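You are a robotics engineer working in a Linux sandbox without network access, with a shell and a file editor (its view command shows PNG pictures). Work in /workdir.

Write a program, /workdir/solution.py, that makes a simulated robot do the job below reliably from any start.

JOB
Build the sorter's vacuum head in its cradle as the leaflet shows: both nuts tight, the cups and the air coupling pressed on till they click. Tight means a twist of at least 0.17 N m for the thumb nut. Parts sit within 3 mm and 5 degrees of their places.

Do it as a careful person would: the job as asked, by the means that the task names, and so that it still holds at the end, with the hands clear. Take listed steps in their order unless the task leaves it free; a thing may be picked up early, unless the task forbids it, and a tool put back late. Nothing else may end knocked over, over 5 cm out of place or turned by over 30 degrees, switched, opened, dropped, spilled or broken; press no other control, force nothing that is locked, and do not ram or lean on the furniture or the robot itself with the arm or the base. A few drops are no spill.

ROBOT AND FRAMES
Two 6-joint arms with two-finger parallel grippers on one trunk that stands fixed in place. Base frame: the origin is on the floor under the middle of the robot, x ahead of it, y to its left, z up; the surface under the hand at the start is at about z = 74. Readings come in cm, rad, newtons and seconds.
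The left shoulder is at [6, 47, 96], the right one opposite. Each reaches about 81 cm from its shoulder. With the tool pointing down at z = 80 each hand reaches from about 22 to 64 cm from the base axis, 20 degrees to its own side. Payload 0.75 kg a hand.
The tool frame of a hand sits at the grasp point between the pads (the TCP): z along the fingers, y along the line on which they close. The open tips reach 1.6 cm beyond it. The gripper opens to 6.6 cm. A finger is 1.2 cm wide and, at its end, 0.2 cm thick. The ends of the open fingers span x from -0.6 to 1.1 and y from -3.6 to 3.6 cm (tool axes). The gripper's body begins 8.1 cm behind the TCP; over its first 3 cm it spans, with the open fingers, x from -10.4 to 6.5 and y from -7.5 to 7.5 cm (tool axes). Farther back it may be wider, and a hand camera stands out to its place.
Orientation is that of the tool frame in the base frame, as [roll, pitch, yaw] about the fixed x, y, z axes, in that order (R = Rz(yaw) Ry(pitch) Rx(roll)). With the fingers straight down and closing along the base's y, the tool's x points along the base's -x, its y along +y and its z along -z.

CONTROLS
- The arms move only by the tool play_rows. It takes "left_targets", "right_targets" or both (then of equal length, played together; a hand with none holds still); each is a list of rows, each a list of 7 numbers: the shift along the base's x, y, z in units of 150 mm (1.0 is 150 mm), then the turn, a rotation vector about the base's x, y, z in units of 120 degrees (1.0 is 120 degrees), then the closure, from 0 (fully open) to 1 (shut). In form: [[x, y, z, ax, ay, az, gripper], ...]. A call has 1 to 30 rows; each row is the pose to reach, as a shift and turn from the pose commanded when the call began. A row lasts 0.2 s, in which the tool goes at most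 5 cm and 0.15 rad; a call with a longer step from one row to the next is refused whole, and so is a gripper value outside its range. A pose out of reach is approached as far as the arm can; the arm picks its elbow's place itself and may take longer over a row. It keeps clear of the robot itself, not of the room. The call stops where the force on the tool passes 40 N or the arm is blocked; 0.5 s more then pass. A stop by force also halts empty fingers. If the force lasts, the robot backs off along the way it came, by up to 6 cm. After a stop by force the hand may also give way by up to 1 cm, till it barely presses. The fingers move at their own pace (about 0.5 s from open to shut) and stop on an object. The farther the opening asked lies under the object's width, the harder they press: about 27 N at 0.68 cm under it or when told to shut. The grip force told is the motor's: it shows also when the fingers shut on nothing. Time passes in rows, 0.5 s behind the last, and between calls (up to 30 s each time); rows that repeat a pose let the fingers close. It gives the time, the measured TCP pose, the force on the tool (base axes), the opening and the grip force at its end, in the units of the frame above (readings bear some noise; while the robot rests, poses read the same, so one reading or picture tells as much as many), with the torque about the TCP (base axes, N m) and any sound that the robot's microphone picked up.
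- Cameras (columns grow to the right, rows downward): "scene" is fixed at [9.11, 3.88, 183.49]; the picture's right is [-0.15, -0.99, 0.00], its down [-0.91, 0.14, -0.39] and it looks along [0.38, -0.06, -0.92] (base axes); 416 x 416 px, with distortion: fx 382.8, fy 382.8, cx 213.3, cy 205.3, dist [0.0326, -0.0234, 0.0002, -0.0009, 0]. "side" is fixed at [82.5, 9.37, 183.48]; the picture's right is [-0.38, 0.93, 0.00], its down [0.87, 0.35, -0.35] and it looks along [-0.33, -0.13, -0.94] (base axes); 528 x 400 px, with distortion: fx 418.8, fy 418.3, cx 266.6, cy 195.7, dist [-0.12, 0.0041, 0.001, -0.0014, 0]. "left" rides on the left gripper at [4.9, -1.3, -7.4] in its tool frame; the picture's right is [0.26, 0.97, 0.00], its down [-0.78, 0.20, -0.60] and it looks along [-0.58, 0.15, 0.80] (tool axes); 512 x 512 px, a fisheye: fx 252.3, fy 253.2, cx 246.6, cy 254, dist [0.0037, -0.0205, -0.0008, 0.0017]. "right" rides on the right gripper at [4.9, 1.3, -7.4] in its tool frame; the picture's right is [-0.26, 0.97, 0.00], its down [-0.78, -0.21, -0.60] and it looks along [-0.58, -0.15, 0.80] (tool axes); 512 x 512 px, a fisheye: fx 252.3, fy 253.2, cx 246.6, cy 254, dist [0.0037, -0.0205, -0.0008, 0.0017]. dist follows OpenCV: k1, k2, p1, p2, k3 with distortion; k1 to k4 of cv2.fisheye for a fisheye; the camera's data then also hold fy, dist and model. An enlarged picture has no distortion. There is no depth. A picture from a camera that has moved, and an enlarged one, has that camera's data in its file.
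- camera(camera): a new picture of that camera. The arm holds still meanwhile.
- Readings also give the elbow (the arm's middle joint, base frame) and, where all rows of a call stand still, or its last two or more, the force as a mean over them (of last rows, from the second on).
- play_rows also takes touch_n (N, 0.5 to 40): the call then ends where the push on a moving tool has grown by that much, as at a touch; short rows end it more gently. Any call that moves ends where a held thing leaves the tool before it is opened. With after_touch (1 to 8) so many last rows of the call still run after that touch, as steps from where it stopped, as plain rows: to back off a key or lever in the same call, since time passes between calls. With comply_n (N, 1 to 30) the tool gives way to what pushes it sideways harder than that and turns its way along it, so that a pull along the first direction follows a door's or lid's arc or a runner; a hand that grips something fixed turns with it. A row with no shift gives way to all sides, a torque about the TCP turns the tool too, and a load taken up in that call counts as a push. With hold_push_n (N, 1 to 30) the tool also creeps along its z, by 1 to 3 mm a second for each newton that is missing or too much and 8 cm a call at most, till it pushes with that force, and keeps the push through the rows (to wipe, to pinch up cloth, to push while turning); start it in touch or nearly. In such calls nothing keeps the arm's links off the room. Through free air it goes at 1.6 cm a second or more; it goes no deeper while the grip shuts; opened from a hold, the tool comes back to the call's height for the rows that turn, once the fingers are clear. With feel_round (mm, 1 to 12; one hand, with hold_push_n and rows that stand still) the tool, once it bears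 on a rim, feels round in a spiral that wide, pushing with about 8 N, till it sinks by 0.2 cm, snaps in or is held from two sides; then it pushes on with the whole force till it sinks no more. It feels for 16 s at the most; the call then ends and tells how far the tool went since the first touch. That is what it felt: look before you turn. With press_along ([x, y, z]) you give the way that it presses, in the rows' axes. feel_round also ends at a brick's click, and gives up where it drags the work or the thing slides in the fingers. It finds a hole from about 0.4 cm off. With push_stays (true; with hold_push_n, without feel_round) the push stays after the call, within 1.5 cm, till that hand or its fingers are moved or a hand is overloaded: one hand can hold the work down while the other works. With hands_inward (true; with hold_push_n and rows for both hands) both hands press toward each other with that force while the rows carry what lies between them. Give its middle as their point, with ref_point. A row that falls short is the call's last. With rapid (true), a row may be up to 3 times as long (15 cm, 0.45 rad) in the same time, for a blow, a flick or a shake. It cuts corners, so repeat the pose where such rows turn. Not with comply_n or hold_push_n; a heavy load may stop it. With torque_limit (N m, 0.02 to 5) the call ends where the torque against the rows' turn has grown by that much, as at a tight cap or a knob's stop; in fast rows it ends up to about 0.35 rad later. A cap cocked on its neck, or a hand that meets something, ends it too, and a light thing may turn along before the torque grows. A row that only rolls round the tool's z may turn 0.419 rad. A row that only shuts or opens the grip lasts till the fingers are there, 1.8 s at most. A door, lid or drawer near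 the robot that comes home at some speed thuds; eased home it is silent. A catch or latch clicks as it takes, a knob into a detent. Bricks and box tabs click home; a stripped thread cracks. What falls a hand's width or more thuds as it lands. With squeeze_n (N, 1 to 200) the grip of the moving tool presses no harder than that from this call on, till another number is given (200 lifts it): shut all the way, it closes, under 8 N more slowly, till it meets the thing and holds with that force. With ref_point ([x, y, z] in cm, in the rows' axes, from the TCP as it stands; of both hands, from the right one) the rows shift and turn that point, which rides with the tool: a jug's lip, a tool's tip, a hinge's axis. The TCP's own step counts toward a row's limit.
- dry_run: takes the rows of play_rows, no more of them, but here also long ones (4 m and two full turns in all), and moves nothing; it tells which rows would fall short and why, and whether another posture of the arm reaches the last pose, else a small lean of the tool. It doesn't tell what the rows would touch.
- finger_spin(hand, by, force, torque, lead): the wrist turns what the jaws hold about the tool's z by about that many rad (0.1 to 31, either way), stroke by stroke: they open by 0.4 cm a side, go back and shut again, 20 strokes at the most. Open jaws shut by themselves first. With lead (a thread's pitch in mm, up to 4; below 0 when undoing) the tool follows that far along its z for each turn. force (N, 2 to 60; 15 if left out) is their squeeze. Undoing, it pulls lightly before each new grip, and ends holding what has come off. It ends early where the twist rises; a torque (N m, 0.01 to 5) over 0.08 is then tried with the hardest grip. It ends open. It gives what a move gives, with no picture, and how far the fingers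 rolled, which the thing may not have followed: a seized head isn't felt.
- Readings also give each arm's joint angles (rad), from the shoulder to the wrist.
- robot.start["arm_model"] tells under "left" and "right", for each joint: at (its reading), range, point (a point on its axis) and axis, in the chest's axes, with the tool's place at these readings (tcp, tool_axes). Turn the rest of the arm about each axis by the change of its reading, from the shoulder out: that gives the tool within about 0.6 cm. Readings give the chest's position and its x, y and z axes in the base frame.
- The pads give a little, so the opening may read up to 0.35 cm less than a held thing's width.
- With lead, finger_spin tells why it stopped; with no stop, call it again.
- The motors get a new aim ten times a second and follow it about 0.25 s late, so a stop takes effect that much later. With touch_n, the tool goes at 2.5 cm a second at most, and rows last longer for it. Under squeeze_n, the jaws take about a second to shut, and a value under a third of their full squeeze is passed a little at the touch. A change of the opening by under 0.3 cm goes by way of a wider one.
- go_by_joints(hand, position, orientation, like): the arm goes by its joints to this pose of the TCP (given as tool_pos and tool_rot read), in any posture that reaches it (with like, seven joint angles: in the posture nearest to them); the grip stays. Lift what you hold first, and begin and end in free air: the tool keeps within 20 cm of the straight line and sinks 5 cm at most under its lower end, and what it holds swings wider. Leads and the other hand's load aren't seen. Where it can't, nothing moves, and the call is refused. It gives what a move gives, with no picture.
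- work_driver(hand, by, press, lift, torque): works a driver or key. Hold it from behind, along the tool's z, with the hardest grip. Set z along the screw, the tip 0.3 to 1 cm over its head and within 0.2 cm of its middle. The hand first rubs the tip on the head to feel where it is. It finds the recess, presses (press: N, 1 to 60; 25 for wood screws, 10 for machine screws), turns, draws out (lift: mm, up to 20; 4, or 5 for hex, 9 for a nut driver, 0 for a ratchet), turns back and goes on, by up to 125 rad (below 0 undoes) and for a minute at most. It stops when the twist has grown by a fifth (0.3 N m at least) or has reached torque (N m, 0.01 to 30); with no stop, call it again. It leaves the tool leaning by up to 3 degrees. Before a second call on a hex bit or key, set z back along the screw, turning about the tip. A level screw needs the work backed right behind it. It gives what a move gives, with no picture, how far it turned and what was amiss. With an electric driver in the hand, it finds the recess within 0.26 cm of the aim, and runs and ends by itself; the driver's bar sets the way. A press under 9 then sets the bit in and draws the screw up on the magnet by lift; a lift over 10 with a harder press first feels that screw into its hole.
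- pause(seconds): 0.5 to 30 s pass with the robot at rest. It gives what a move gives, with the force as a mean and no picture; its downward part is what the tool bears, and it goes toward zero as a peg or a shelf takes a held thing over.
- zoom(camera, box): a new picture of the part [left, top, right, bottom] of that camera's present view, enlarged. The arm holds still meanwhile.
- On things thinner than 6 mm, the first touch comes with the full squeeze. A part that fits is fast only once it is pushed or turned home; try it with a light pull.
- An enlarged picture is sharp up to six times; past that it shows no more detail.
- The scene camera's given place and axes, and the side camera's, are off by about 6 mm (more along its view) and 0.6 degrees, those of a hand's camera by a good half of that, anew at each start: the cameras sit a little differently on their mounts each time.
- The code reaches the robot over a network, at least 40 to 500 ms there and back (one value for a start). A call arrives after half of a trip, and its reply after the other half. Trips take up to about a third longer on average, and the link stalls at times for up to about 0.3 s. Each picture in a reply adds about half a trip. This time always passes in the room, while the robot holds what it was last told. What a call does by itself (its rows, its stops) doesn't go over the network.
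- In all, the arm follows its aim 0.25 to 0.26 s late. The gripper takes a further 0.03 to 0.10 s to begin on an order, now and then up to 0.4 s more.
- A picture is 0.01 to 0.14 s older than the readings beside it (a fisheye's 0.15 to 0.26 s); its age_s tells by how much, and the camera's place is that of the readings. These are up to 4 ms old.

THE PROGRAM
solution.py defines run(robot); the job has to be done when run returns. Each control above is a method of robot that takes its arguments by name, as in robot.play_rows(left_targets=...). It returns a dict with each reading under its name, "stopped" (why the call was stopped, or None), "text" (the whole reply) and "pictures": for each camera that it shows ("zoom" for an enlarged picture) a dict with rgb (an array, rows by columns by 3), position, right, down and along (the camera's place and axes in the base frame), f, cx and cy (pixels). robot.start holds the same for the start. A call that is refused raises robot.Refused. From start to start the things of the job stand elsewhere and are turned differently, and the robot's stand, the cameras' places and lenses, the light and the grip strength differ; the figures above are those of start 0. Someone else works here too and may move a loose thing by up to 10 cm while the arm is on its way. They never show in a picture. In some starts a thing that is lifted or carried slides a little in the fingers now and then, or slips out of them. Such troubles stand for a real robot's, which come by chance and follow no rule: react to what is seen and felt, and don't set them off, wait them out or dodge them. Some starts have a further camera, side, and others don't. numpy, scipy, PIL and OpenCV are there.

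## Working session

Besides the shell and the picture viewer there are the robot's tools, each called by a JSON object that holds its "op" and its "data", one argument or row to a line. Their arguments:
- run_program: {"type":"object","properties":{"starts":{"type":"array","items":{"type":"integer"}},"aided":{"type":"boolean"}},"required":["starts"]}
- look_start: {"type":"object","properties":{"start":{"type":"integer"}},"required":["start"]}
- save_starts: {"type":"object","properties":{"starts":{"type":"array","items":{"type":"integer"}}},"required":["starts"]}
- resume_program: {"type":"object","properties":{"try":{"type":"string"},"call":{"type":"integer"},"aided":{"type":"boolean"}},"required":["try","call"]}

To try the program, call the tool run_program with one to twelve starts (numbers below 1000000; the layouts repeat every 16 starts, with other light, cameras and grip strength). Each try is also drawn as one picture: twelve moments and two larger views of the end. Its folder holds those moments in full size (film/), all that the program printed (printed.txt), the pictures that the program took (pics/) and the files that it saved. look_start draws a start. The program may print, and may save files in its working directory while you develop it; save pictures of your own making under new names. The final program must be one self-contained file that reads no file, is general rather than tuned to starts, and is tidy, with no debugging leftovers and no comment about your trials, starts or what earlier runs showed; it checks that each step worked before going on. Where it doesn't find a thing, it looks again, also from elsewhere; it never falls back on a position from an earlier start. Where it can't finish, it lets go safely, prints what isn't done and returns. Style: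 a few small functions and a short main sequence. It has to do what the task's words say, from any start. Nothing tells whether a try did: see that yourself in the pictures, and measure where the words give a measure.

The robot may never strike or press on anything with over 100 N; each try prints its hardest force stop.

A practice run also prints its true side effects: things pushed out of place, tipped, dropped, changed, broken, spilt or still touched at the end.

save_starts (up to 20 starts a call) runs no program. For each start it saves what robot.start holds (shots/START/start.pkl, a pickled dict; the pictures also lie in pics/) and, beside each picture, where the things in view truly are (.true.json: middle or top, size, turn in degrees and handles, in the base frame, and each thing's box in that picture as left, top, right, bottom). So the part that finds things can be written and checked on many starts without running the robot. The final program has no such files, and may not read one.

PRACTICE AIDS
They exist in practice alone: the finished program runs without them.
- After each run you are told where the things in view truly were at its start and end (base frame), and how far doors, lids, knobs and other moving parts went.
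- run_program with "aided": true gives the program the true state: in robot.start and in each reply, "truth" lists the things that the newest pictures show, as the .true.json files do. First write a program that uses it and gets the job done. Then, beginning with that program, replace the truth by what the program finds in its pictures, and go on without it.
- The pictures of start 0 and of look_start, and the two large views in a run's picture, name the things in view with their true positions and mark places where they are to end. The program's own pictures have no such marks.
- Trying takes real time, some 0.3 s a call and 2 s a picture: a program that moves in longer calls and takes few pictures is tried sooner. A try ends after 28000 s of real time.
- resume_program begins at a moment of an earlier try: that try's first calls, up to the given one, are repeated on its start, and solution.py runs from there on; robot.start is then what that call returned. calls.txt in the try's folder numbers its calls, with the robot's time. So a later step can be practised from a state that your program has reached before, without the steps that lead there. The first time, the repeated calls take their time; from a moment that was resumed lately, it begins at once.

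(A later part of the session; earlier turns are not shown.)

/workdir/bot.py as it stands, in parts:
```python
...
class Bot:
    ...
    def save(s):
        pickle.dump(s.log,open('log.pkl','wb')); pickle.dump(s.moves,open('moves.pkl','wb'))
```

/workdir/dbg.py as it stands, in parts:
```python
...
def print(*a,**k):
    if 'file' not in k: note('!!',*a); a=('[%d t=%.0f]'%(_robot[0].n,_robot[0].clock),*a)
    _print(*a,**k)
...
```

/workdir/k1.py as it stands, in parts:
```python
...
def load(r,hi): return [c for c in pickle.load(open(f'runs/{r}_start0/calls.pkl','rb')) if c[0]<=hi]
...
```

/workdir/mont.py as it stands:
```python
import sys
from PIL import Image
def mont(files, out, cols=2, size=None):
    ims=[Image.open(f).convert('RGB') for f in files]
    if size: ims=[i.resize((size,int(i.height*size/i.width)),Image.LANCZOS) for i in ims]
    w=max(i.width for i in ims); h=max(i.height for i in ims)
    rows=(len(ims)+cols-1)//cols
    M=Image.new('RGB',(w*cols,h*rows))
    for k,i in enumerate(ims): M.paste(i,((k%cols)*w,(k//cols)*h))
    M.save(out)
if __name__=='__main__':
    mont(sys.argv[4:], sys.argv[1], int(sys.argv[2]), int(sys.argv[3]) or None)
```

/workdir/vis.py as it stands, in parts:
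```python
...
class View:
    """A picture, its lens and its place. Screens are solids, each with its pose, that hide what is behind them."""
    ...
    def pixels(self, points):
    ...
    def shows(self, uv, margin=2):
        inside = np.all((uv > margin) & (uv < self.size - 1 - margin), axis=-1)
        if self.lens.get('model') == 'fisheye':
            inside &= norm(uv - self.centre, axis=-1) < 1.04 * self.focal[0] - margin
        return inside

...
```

View /workdir/runs/029_start3/film.png

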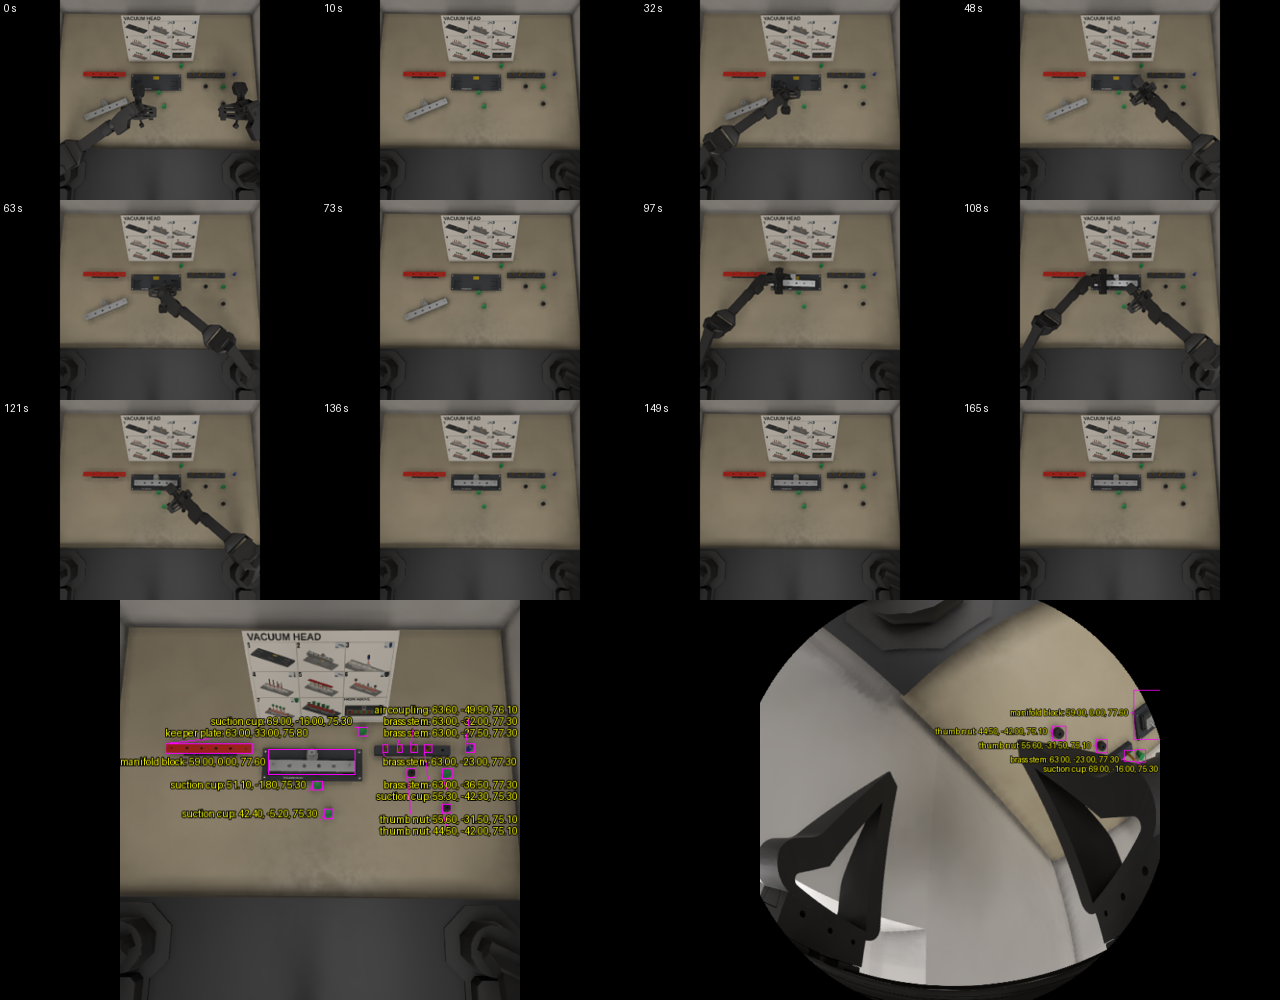

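```bash
cd /workdir && cat > w1.py <<'E'
import pickle,sys,numpy as np,cv2
from PIL import Image
for f in ('kin','vis','things'): exec(open(f+'.py').read())
ims=[]
for s,cam in ((3,'scene'),(3,'side'),(2,'scene'),(1,'side'),(3,'right'),(3,'left')):
    S=pickle.load(open('shots/%d/start.pkl'%s,'rb')); v=View(S['pictures'][cam]); im=cv2.resize(v.lens['rgb'],None,fx=1.25,fy=1.25)
    def L(a,b,c):
        uv=v.pixels(np.linspace(a,b,60))
        for u,w in uv[v.shows(uv)]: im[int(w*1.25),int(u*1.25)]=c
    for y in (-60,60): L((20,y,74),(95,y,74),(255,0,0))
    for y in (-65,65): L((20,y,74),(95,y,74),(0,255,255))
    for x in (20,90,95): L((x,-65,74),(x,65,74),(255,0,255))
    ims.append(im)
W=Image.new('RGB',(1980,1280))
for i,im in enumerate(ims): W.paste(Image.fromarray(im),(660*(i%3),640*(i//3)))
W.save('pics/a.png')
E
python w1.py
```

```text
(no output)
```

View /workdir/pics/a.png

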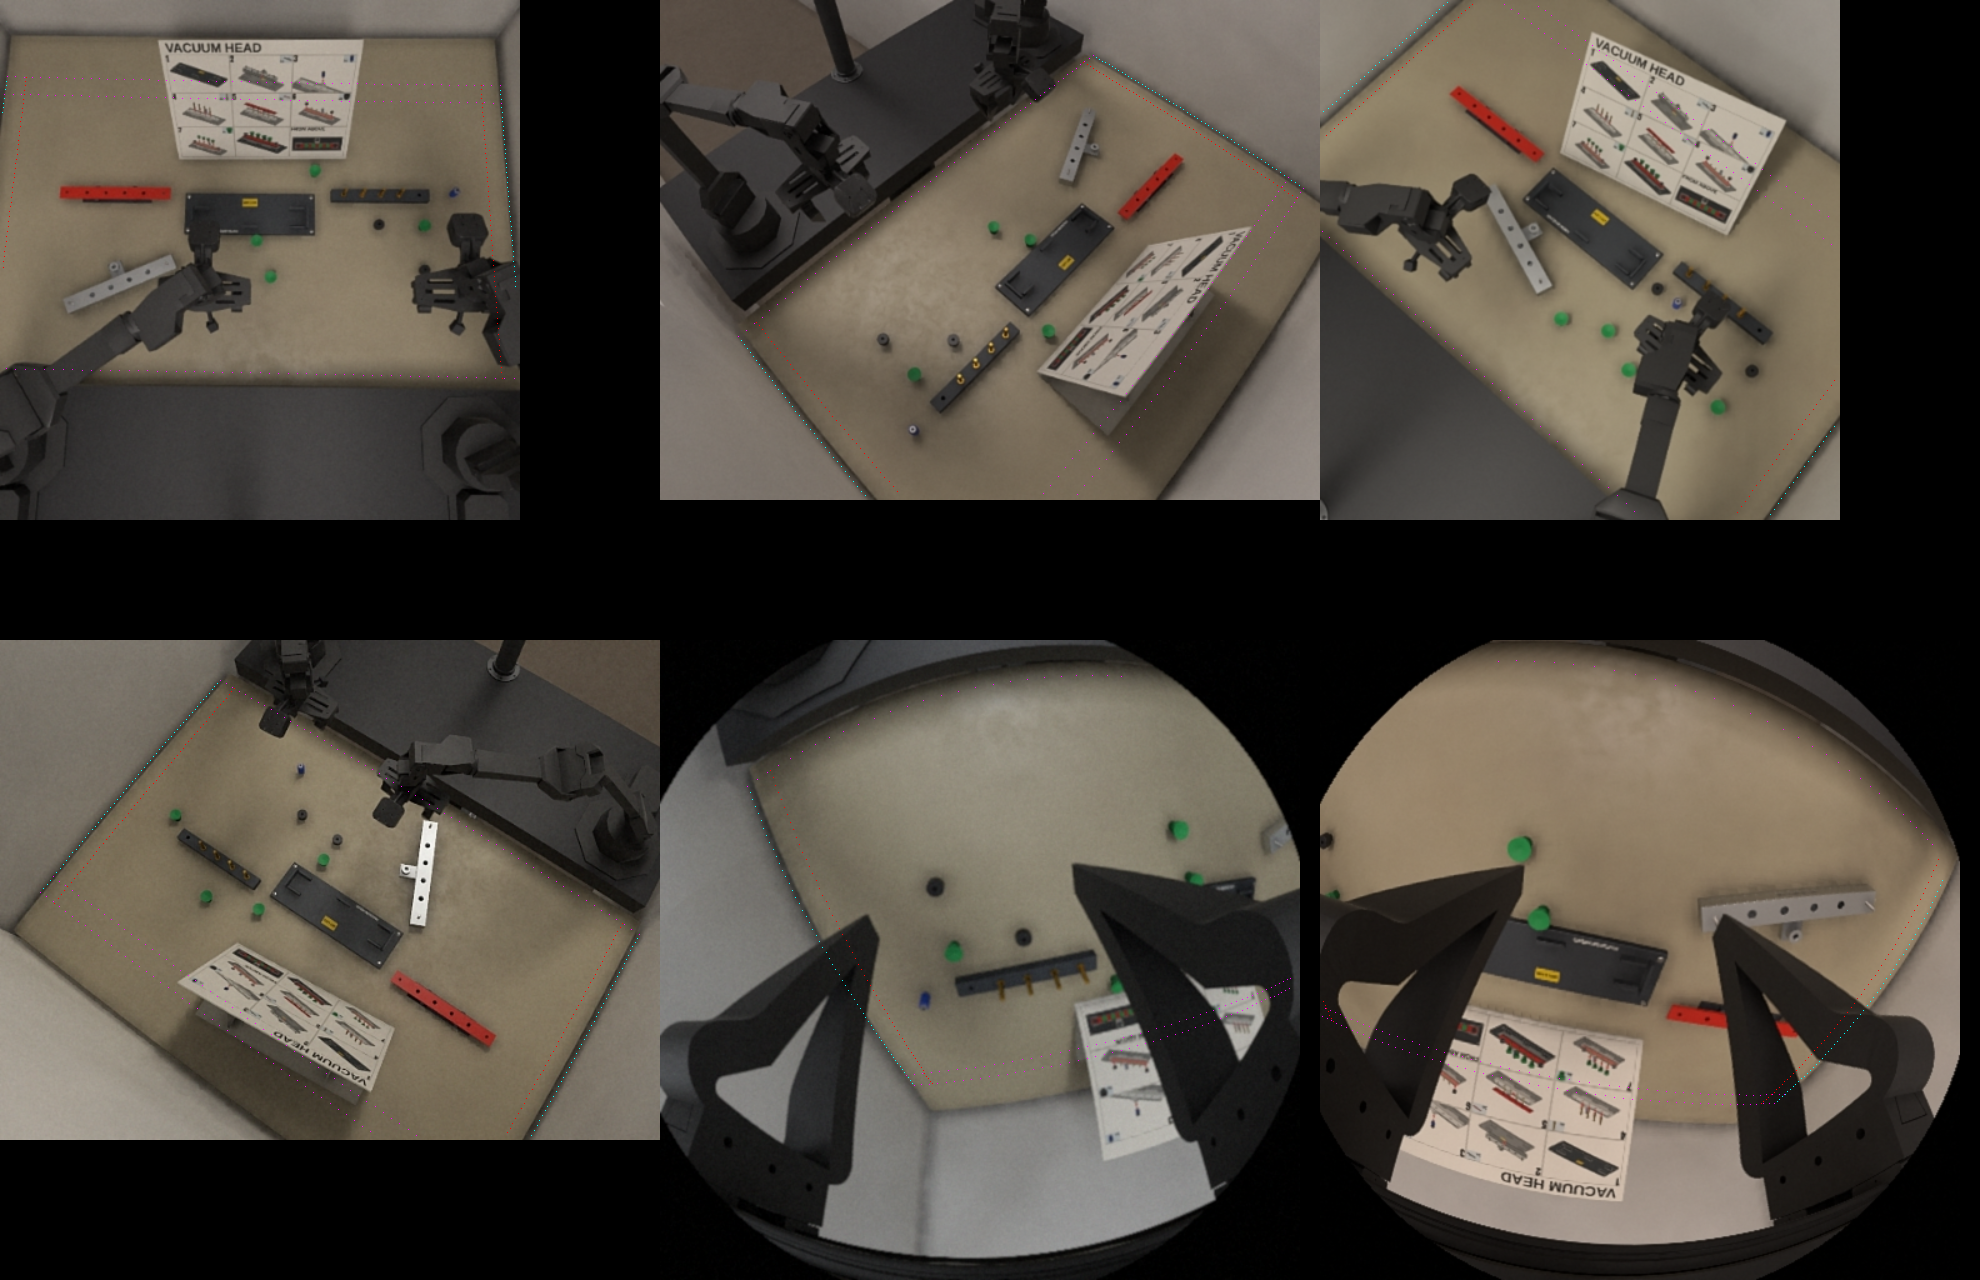

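```bash
cd /workdir && cat > cl.py <<'E'
import pickle,sys,numpy as np
np.set_printoptions(precision=2,suppress=True,linewidth=200)
L=pickle.load(open('runs/%s/calls.pkl'%sys.argv[1],'rb')); a,b=int(sys.argv[2]),int(sys.argv[3])
for n,k,kw,out in L:
    if a<=n<=b and k in('play_rows','go_by_joints'):
        h=kw.get('hand') or ('left' if 'left_targets' in kw else 'right'); R=kw.get(h+'_targets',[])
        print(n,k[:2],h[0],len(R),np.array(R[-1])*[15,15,15,120,120,120,1] if R else '',{x:y for x,y in kw.items() if x in('squeeze_n','hold_push_n','feel_round','torque_limit')} or '',np.delete(np.degrees(out[h+'_joint angles']).round(1),2),out[h+'_tool_pos'],np.round(out[h+'_wrist_force']),out[h+'_width'],(out['stopped'] or '')[:70])
E
python cl.py 029_start0 386 399; python cl.py 029_start2 309 317
cat > w1.py <<'E'
import pickle,sys,numpy as np,cv2
from PIL import Image
for f in ('kin','vis','things'): exec(open(f+'.py').read())
ims=[]
for s,cam in ((3,'side'),(1,'side')):
    S=pickle.load(open('shots/%d/start.pkl'%s,'rb')); v=View(S['pictures'][cam]); im=cv2.resize(v.lens['rgb'],None,fx=1.5,fy=1.5)
    def L(a,b,c):
        uv=v.pixels(np.linspace(a,b,100))
        for u,w in uv[v.shows(uv)]: im[int(w*1.5),int(u*1.5)]=c
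    L((18,-60,83),(18,60,83),(255,0,0)); L((18,-60,74),(18,60,74),(0,255,255)); L((22,-60,83),(22,60,83),(255,255,0))
    ims.append(im[:400])
Image.fromarray(np.hstack(ims)).save('pics/a.png')
E
python w1.py
```

```text
386 pl l 18 [-0.79  0.06 -5.27 -3.33 23.83 76.61  0.  ]  [33.3 66.5 22.7  3.6 86.1 78.5] [56.72, 12.14, 82.99] [ 6. -6. -0.] 6.57 
387 pl l 1 [0.   0.   0.   0.   0.   0.   0.47]  [33.3 66.6 22.5  3.6 86.4 78.5] [56.66, 12.16, 83.09] [-7.  6. -0.] 3.46 
388 pl l 3 [ 0.05 -0.03  4.64 -1.06 -1.73 -0.44  0.47]  [33.3 67.  13.8  3.5 93.2 78.3] [56.86, 12.11, 87.21] [-1. -0. -1.] 3.46 
389 pl l 2 [ 0.    0.    0.    0.   -0.   -0.    0.47]  [33.3 67.1 13.3  3.5 93.4 78.3] [56.87, 12.11, 87.37] [ 1. -1. -2.] 3.46 
390 pl l 3 [ 0.2  -0.13 -3.4   0.13  0.34  0.53  0.47]  [33.3 66.8 22.   3.5 86.2 78.4] [56.85, 12.08, 83.15] [11. -7. -2.] 3.46 
391 pl l 2 [ 0.05 -0.03 -1.3  -0.    0.01  0.15  0.47]  [33.4 65.5 26.3  3.5 82.9 78.3] [56.77, 12.1, 82.24] [ 2. -2. -2.] 3.46 
392 pl l 3 [-0.29  0.23 -3.64  1.08  1.86  0.18  0.47]  [33.4 66.7 27.5  3.7 80.7 78.3] [56.75, 12.09, 80.31] [ 1. -1.  2.] 3.46 
393 pl l 1 [ 0.3  -0.12  1.31 -0.79 -0.89  0.11  1.  ] {'squeeze_n': 10} [33.4 67.2 25.8  3.7 81.7 78.6] [56.91, 11.95, 80.79] [ 6. -4.  5.] 2.38 
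394 pl l 15 [   0.      0.     -0.5     9.64  -17.94 -147.8     1.  ] {'torque_limit': 0.22} [ 33.2  67.9  25.2   3.8  81.8 -70.6] [56.96, 12.07, 80.32] [ 3. -2. -0.] 2.08 
395 pl l 1 [0.   0.   0.5  0.   0.   0.   0.47]  [ 33.2  68.1  24.7   3.7  82.4 -70.6] [56.92, 12.13, 80.39] [-2.  1. -2.] 3.49 
396 pl l 8 [  0.     0.     0.    -9.64  17.94 147.8    0.47]  [35.7 68.2 25.6  4.6 84.3 77.3] [54.36, 10.35, 79.74] [-27.  14.  -1.] 3.19 
397 pl l 1 [0. 0. 0. 0. 0. 0. 1.] {'squeeze_n': 10} [34.9 67.5 25.5  4.6 82.2 78.9] [55.61, 10.43, 80.54] [ 7. -9.  4.] 0.0 
309 pl l 3 [ 0.12 -0.06  5.13 -1.07 -1.67  0.06  1.  ]  [32.9 48.  48.5  1.5 69.3 -2.6] [56.97, 13.45, 88.86] [ 2. -1. -4.] 2.24 
310 pl l 10 [-17.92 -13.45  -7.81   0.15   0.21 -20.23   1.  ]  [43.  43.3 65.5  1.2 55.3 -0.8] [48.78, 6.63, 84.86] [15.  2.  2.] 2.21 
311 go l 0   [42.7 43.3 65.4  1.3 55.2 -0.9] [49.01, 6.83, 84.91] [ 0.  1. -0.] 2.21 
312 pl l 1 [-0.16 -0.04  0.04  0.06  0.08 -0.16  0.51] {'squeeze_n': 200} [42.6 43.3 65.4  1.4 55.4 -0.9] [48.98, 6.91, 84.88] [-1.  2. -1.] 3.22 
313 pl l 4 [ 0.06 -0.04  5.22 -0.78 -0.82  0.19  0.51]  [42.4 42.8 62.4  0.8 61.4 -1.1] [48.94, 7.5, 86.61] [  6.  -5. -14.] 3.22 
314 pl l 1 [0. 0. 0. 0. 0. 0. 0.]  [42.3 42.8 62.2  0.8 61.7 -1.2] [48.95, 7.53, 86.74] [  4.  -2. -14.] 6.6 
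315 pl l 25 [-22.41  47.62  16.1    3.53  12.13  65.33   0.  ]  [37.6 39.9 67.5  0.8 63.2  0.2] [49.96, 12.8, 86.49] [-4.  2. -1.] 6.6 stopped in row 5 (left hand): the force on the tool passed its limit a
316 go l 0   [37.9 39.9 67.4  0.7 63.2  0.4] [49.87, 12.6, 86.58] [-1.  1. -2.] 6.6 
317 pl l 25 [-28.39  42.04  19.02   1.8    5.69  66.83   0.  ]  [-23.5 -38.6 121.8  -0.9  91.6   5.8] [21.94, 54.3, 106.79] [3. 0. 3.] 6.6 
```

View /workdir/pics/a.png

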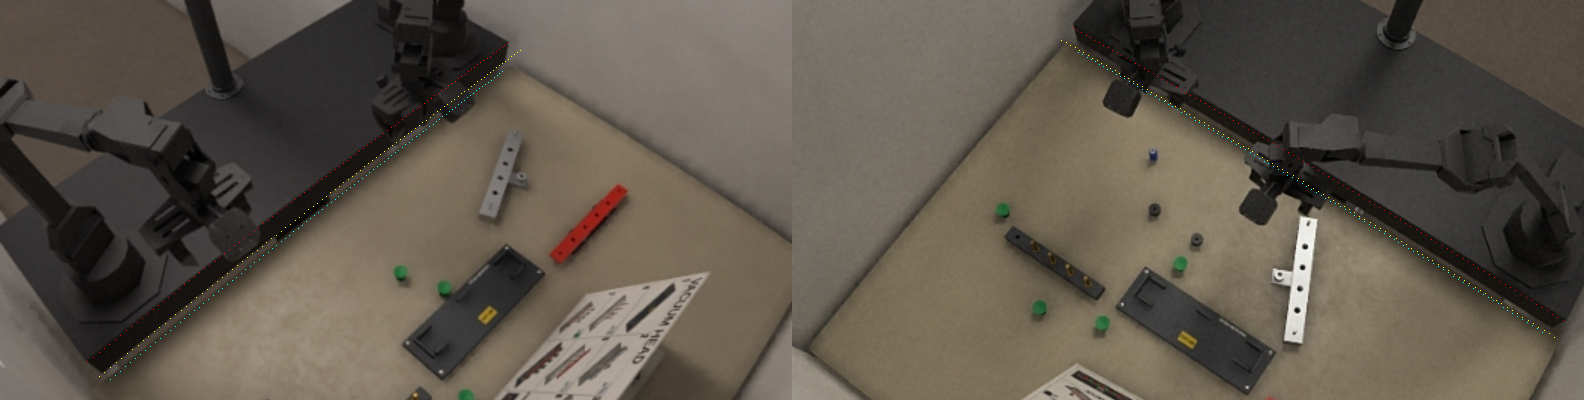

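```bash
cd /workdir && python mont.py pics/a.png 4 400 runs/029_start2/o0341_inspect.jpg runs/029_start2/o0345_inspect.jpg runs/029_start2/o0361_inspect.jpg runs/029_start2/o0382_inspect.jpg
```

```text
(no output)
```

View /workdir/pics/a.png

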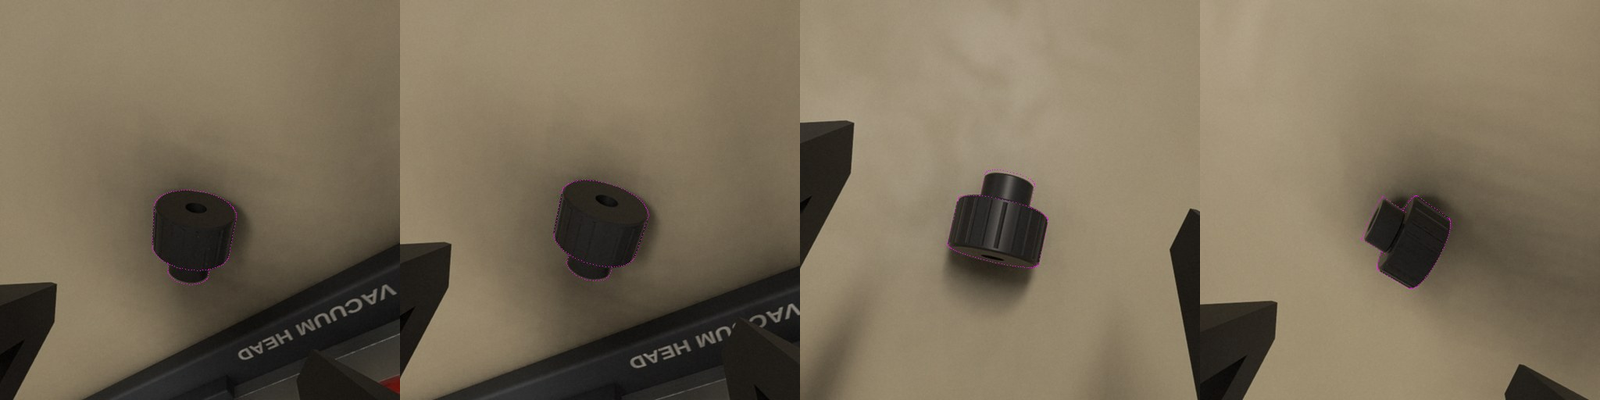

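```bash
cd /workdir && wc -l kin.py vis.py things.py see.py arm.py plan.py job.py dbg.py && cat build.sh final.sh && cat kin.py vis.py
```

```text
  100 kin.py
  227 vis.py
  124 things.py
  108 see.py
  224 arm.py
   92 plan.py
  442 job.py
   66 dbg.py
 1383 total
#!/bin/bash
# build.sh [extra files...] : debug build -> solution.py ; STOP=name stops after that checkpoint
cd /workdir; cat kin.py vis.py things.py see.py arm.py plan.py job.py dbg.py "$@" > solution.py
[ -n "$STOP" ] && echo "STOP='$STOP'" >> solution.py
python -m py_compile solution.py && wc -l solution.py
#!/bin/bash
cd /workdir; cat kin.py vis.py things.py see.py arm.py plan.py job.py | grep -v '#D$' > solution.py; python -m py_compile solution.py && wc -l solution.py
import collections
import itertools

import cv2
import numpy as np
from numpy.linalg import inv, norm
from scipy import ndimage
from scipy.optimize import least_squares
from scipy.spatial import ConvexHull
from scipy.spatial.transform import Rotation


# ---------------------------------------------------------------- frames and kinematics (cm, rad)

UP = np.array([0., 0., 1.])
SIDE = {'left': 1, 'right': -1}
UPPER, OFFSET, FORE, HAND = 30.0, 5.955, 30.0, 19.975


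def unit(v):
    return v / np.maximum(norm(v, axis=-1, keepdims=True), 1e-9)


def turn(v):
    return Rotation.from_rotvec(v).as_matrix()


def rotvec(R):
    return Rotation.from_matrix(R).as_rotvec()


def ry(a):
    c, s = np.cos(a), np.sin(a)
    return np.array([[c, 0, s], [0, 1, 0], [-s, 0, c]])


def rz(a):
    c, s = np.cos(a), np.sin(a)
    return np.array([[c, -s, 0], [s, c, 0], [0, 0, 1]])


def frame(p=(0, 0, 0), R=np.eye(3)):
    T = np.eye(4)
    T[:3, :3], T[:3, 3] = R, p
    return T


def carry(T, P):
    return np.asarray(P, float) @ T[:3, :3].T + T[:3, 3]


def raised(T, height):
    return frame(height * UP) @ T


def nudged(T, x):
    """T shifted and turned by x, given in its own axes."""
    return T @ frame(x[:3], turn(x[3:]))


def gap(A, B):
    """The nudge that takes frame A to frame B."""
    D = inv(A) @ B
    return np.r_[D[:3, 3], rotvec(D[:3, :3])]


def lean(heading, tilt, roll=0):
    """Tool axes pointing down and leaning towards a heading (degrees); roll 0 has the camera underneath."""
    return rz(np.radians(heading)) @ ry(np.pi - np.radians(tilt)) @ rz(np.radians(roll))


def shoulder(hand):
    return np.array([6.0, 47.0 * SIDE[hand], 96.0])


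def heading(hand, point):
    x, y = (point - shoulder(hand))[:2]
    return np.degrees(np.arctan2(y, x))


def fk(hand, q):
    upper = rz(q[0]) @ ry(q[1])
    fore = upper @ ry(q[2])
    axes = fore @ rz(q[3]) @ ry(q[4]) @ rz(q[5])
    return frame(shoulder(hand) + upper @ [OFFSET, 0, UPPER] + FORE * fore[:, 2] + HAND * axes[:, 2], axes)


def ik(hand, T):
    wrist = T[:3, 3] - T[:3, 2] * HAND - shoulder(hand)
    upper, kink = np.hypot(UPPER, OFFSET), np.arctan2(OFFSET, UPPER)
    bend = np.arccos(np.clip((wrist @ wrist - upper ** 2 - FORE ** 2) / (2 * upper * FORE), -1, 1))
    pitch = np.arctan2(norm(wrist[:2]), wrist[2]) - np.arctan2(FORE * np.sin(bend), upper + FORE * np.cos(bend))
    swing = np.arctan2(wrist[1], wrist[0])
    M = (rz(swing) @ ry(pitch + bend)).T @ T[:3, :3]
    return np.array([swing, pitch - kink, bend + kink,
                     np.arctan2(M[1, 2], M[0, 2]), np.arccos(np.clip(M[2, 2], -1, 1)), np.arctan2(M[2, 1], -M[2, 0])])


def tool(hand, reading):
    return frame(reading[hand + '_tool_pos'], Rotation.from_euler('xyz', reading[hand + '_tool_rot']).as_matrix())


# ---------------------------------------------------------------- pictures and outline models

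class View:
    """A picture, its lens and its place. Screens are solids, each with its pose, that hide what is behind them."""

    def __init__(self, picture):
        self.lens = picture
        self.rgb = cv2.GaussianBlur(picture['rgb'].astype(np.float32), (0, 0), 0.8)
        axes = np.column_stack([picture['right'], picture['down'], picture['along']])
        self.pose = frame(picture['position'], turn(rotvec(axes)))
        self.focal = np.array([picture['f'], picture.get('fy', picture['f'])])
        self.centre = np.array([picture['cx'], picture['cy']])
        self.size, self.screens = np.array(self.rgb.shape[1::-1]), []

    def move(self, T):
        self.pose, self.screens = T @ self.pose, [(solids, T @ pose) for solids, pose in self.screens]

    def pixels(self, points):
        X, k = (points - self.pose[:3, 3]) @ self.pose[:3, :3], self.lens.get('dist')
        if self.lens.get('model') == 'fisheye':
            r = np.maximum(np.hypot(X[..., 0], X[..., 1]), 1e-9)
            t = np.arctan2(r, X[..., 2])
            bent = np.minimum(t, 1.2)
            xy = X[..., :2] * (t * np.polyval([*k[::-1], 1], bent ** 2) / r)[..., None]
        else:
            xy = X[..., :2] / np.maximum(X[..., 2:], 1e-3)
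            if k is not None:
                x, y = xy[..., 0], xy[..., 1]
                r2 = np.minimum(x * x + y * y, 2.5)
                skew = [2 * k[2] * x * y + k[3] * (r2 + 2 * x * x), k[2] * (r2 + 2 * y * y) + 2 * k[3] * x * y]
                xy = xy * np.polyval([k[4], k[1], k[0], 1], r2)[..., None] + np.stack(skew, -1)
        return xy * self.focal + self.centre

    def shows(self, uv, margin=2):
        inside = np.all((uv > margin) & (uv < self.size - 1 - margin), axis=-1)
        if self.lens.get('model') == 'fisheye':
            inside &= norm(uv - self.centre, axis=-1) < 1.04 * self.focal[0] - margin
        return inside

    def colours(self, uv):
        uv = np.clip(uv, -5, 5000).astype(np.float32)
        return cv2.remap(self.rgb, uv[..., 0], uv[..., 1], cv2.INTER_LINEAR, borderMode=cv2.BORDER_REPLICATE)


# How a thing's colour stands out from what is behind it; ANY is a change of any kind.
ANY, DARK, RED, GREEN, BLUE, YELLOW, PALE = np.array([
    [0, 0, 0], [-.5, -.5, -.5], [.8, -.4, -.4], [-.7, .9, -.2], [-.5, -.3, .8], [.4, .4, -.8], [.1, .3, .9]])


def along_line(a, b, normal, step):
    n = max(2, int(norm(b - a) / step))
    P = a + np.outer((np.arange(n) + .5) / n, b - a)
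    return np.hstack([P, np.tile(np.r_[unit(b - a), normal], (n, 1))])


class Hull:
    """A convex body. Its outline is rows of point, tangent and outward direction."""

    def __init__(self, corners, hue=None, rounded=0.0, above=-np.inf, creases=False):
        hull = ConvexHull(np.array(corners, float))
        self.faces, self.hue, self.rounded, self.creases, self.edges = hull.equations, hue, rounded, creases, []
        self.pieces = [hull.points]
        for i, neighbours in enumerate(hull.neighbors):
            for k, j in enumerate(neighbours):
                a, b = hull.points[np.delete(hull.simplices[i], k)]
                normals = self.faces[[i, j], :3]
                if i < j and normals[0] @ normals[1] < 0.999 and max(a[2], b[2]) > above:
                    self.edges.append((a, b, normals))

    def hides(self, P, eye):
        depth = 0.6 * self.rounded - 0.01 - self.faces[:, 3] - P @ self.faces[:, :3].T
        rate = (eye - P) @ self.faces[:, :3].T + 1e-9
        enter = np.where(rate < 0, depth / rate, 0).max(axis=1)
        leave = np.where(rate > 0, depth / rate, 1).min(axis=1)
        return np.maximum(enter, 0) < np.minimum(leave, 1)

    def distance(self, P):
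        return np.max(P @ self.faces[:, :3].T + self.faces[:, 3], axis=1) - self.rounded

    def outline(self, eye, step):
        rows = [np.zeros((0, 9))]
        for a, b, normals in self.edges:
            facing = normals @ (eye - a) > 0
            if facing[0] != facing[1] or (self.creases and facing.all()):
                out = unit(np.cross(b - a, eye - a))
                out *= np.sign(out @ (normals[normals[:, 2].argmin()] if facing.all() else normals.sum(axis=0)))
                rows.append(along_line(a + self.rounded * out, b + self.rounded * out, out, step))
        return np.vstack(rows)


def box(low, high, hue=None, rounded=0.0, **style):
    ends = zip(np.add(low, rounded), np.subtract(high, rounded))
    return Hull(list(itertools.product(*ends)), hue, rounded, **style)


class Disc:
    """The rim of a hole in a level face."""

    def __init__(self, at, radius, hue):
        self.at, self.radius, self.hue, self.pieces = np.array(at, float), radius, hue, []

    def hides(self, P, eye):
        return np.zeros(len(P), bool)

    def distance(self, P):
        return np.full(len(P), np.inf)

    def outline(self, eye, step):
        n = max(12, int(7 * self.radius / step))
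        a = np.arange(n) * 2 * np.pi / n
        out = np.column_stack([np.cos(a), np.sin(a), 0 * a])
        return np.hstack([self.at + self.radius * out, np.cross([0, 0, 1], out), out])


class Lathe:
    """A turned body about z, from its (radius, height) points, bottom to top."""

    def __init__(self, profile, hue=None, at=(0, 0, 0)):
        self.profile, self.hue, self.at = np.array(profile, float), hue, np.array(at, float)
        rings = [[(r * np.cos(a), r * np.sin(a), z) for a in np.arange(16) * np.pi / 8] for r, z in profile]
        self.pieces = [self.at + (lower + upper) for lower, upper in zip(rings, rings[1:])]

    def hides(self, P, eye):
        (r, z), way = self.profile.T, unit(eye - P)
        middle = self.at + [0, 0, z.mean()]
        nearest, size = np.sum((middle - P) * way, axis=1), np.hypot(r.max(), np.ptp(z))
        near = norm(P + nearest[:, None] * way - middle, axis=1) < size
        t = nearest[near, None] + np.linspace(-size, size, 70)
        X = (P[near] - self.at)[:, None] + t[..., None] * way[near, None]
        radius = np.interp(X[..., 2], z + 1e-6 * np.arange(len(z)), r, left=0, right=0)
        near[near] = np.any((np.hypot(X[..., 0], X[..., 1]) < radius - 0.015) & (t > 0.05), axis=1)
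        return near

    def distance(self, P):
        (r, z), (x, y, height) = self.profile.T, (P - self.at).T
        return np.maximum(np.hypot(x, y) - r.max(), np.maximum(height - z[-1], z[0] - height))

    def outline(self, eye, step):
        eye, up, rows = eye - self.at, np.array([0, 0, 1.]), []
        points = np.vstack([[0, self.profile[0, 1]], self.profile, [0, self.profile[-1, 1]]])
        normals = unit(np.diff(points, axis=0)[:, ::-1] * [1, -1])
        for (r0, z0), (r1, z1), (nr, nz) in zip(points, points[1:], normals):
            cosine = (nr * r0 + nz * (z0 - eye[2])) / (nr * np.hypot(eye[0], eye[1]) + 1e-9)
            for sign in (1, -1) if abs(cosine) < 1 else ():
                out = rz(np.arctan2(eye[1], eye[0]) + sign * np.arccos(cosine))[:, 0]
                rows.append(along_line(r0 * out + z0 * up, r1 * out + z1 * up, nr * out + nz * up, step))
        for (r, z), below, above in zip(self.profile, normals, normals[1:]):
            ring = Disc((0, 0, z), r, None).outline(eye, step)
            sides = [n[0] * ring[:, 6:] + n[1] * up for n in (below, above)]
            facing = [np.sum(side * (eye - ring[:, :3]), axis=1) > 0 for side in sides]
            ring[:, 6:] = unit(sides[0] + sides[1])
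            if below[0] * above[1] > below[1] * above[0]:
                rows.append(ring[facing[0] != facing[1]])
        return np.vstack(rows) + np.r_[self.at, np.zeros(6)]


def visible_edges(view, solids, pose, step, things=()):
    """The outline points of the solids that neither they, the fingers nor other things hide."""
    eye = inv(pose) @ view.pose[:, 3]
    parts = [(solid.outline(eye[:3], step), solid.hue) for solid in solids if solid.hue is not None]
    rows = np.vstack([np.hstack([outline, np.tile(hue, (len(outline), 1))]) for outline, hue in parts])
    rows = rows[view.shows(view.pixels(carry(pose, rows[:, :3])), 3)]
    for others, place in [(solids, pose), *view.screens, *((thing.solids, thing.pose) for thing in things)]:
        there = inv(place) @ pose
        for solid in others:
            rows = rows[~solid.hides(carry(there, rows[:, :3]), (there @ eye)[:3])]
    return rows


def in_picture(view, pose, rows):
    """Where outline points show, and the outward normal there."""
    uv, ahead, outside = (view.pixels(carry(pose, rows[:, :3] + 0.01 * d)) for d in (0, rows[:, 3:6], rows[:, 6:9]))
    normal = unit((ahead - uv)[:, ::-1] * [1, -1])
    return uv, normal * np.sign(np.sum(normal * (outside - uv), axis=1))[:, None]


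Match = collections.namedtuple('Match', 'view points normal found contrast width')


def match_edges(view, pose, rows, reach):
    """Look for an edge within reach of each outline point."""
    uv, normal = in_picture(view, pose, rows)
    width = max(1.5, reach * view.focal[0] / np.median(norm(carry(pose, rows[:, :3]) - view.pose[:3, 3], axis=1)))
    offsets = np.arange(-np.ceil(width) - 2, np.ceil(width) + 2.1, 0.5)
    profile = view.colours(uv[:, None] + normal[:, None] * offsets[:, None])
    drop, offsets = profile[:, :-4] - profile[:, 4:], offsets[2:-2]
    hue = rows[:, None, 9:12]
    contrast = np.where(np.any(hue, axis=2), np.sum(drop * hue, axis=2), norm(drop, axis=2))
    peaks = (contrast[:, 1:-1] >= contrast[:, :-2]) & (contrast[:, 1:-1] > contrast[:, 2:])
    merit = np.sqrt(np.maximum(contrast[:, 1:-1], 0)) * peaks * np.exp(-0.7 * (offsets[1:-1] / width) ** 2)
    best, every = merit.argmax(axis=1) + 1, np.arange(len(rows))
    before, peak, after = (contrast[every, best + d] for d in (-1, 0, 1))
    shift = offsets[best] + 0.25 * np.clip((after - before) / np.maximum(2 * peak - before - after, 1e-6), -1, 1)
    return Match(view, rows[:, :3], normal, uv + normal * shift[:, None], peak * (merit.max(axis=1) > 0), np.full(len(rows), width))


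def misfit(matches, pose):
    return np.concatenate([np.sum(m.normal * (m.view.pixels(carry(pose, m.points)) - m.found), axis=1) for m in matches])


Fix = collections.namedtuple('Fix', 'pose share information')


def locate(views, solids, guess, spread, things=(), reach=0.6, step=0.1):
    """Fit a thing's pose to its edges in the pictures; share is how much of its outline is then in place.

    spread: how far the guess may be off along and about the thing's axes; reach: how far to look for edges at first."""
    pose, prior = guess, np.diag(1 / np.square(spread))
    for reach in np.geomspace(reach, 0.06, 4 + int(3 * reach ** 0.5 + 0.5)):
        outlines = [(view, visible_edges(view, solids, pose, step, things)) for view in views]
        matches = [match_edges(view, pose, rows, reach) for view, rows in outlines if len(rows) > 5]
        if not matches:
            return Fix(guess, 0.0, prior)
        width = np.concatenate([m.width for m in matches])
        trust = np.clip((np.concatenate([m.contrast for m in matches]) - 3) / 12, 0, 1)
        error = misfit(matches, pose)
        J = np.column_stack([(misfit(matches, nudged(pose, d)) - error) * 1e4 for d in np.eye(6) * 1e-4])
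        x, off = np.zeros(6), gap(guess, pose)
        for tight in (1.0, 0.6, 0.4, 0.3, 0.3):
            scale = np.maximum(tight * width, 0.8)
            weight = trust / (1 + ((error + J @ x) / scale) ** 2) ** 2 / scale ** 2 * min(1, 60 / len(error))
            information = J.T @ (J * weight[:, None]) + prior
            x = -np.linalg.solve(information, J.T @ (weight * error) + prior @ off)
        pose = nudged(pose, x)
    return Fix(pose, np.mean((np.abs(error + J @ x) < np.maximum(0.3 * width, 1.0)) * (trust > 0.2)), information)
```

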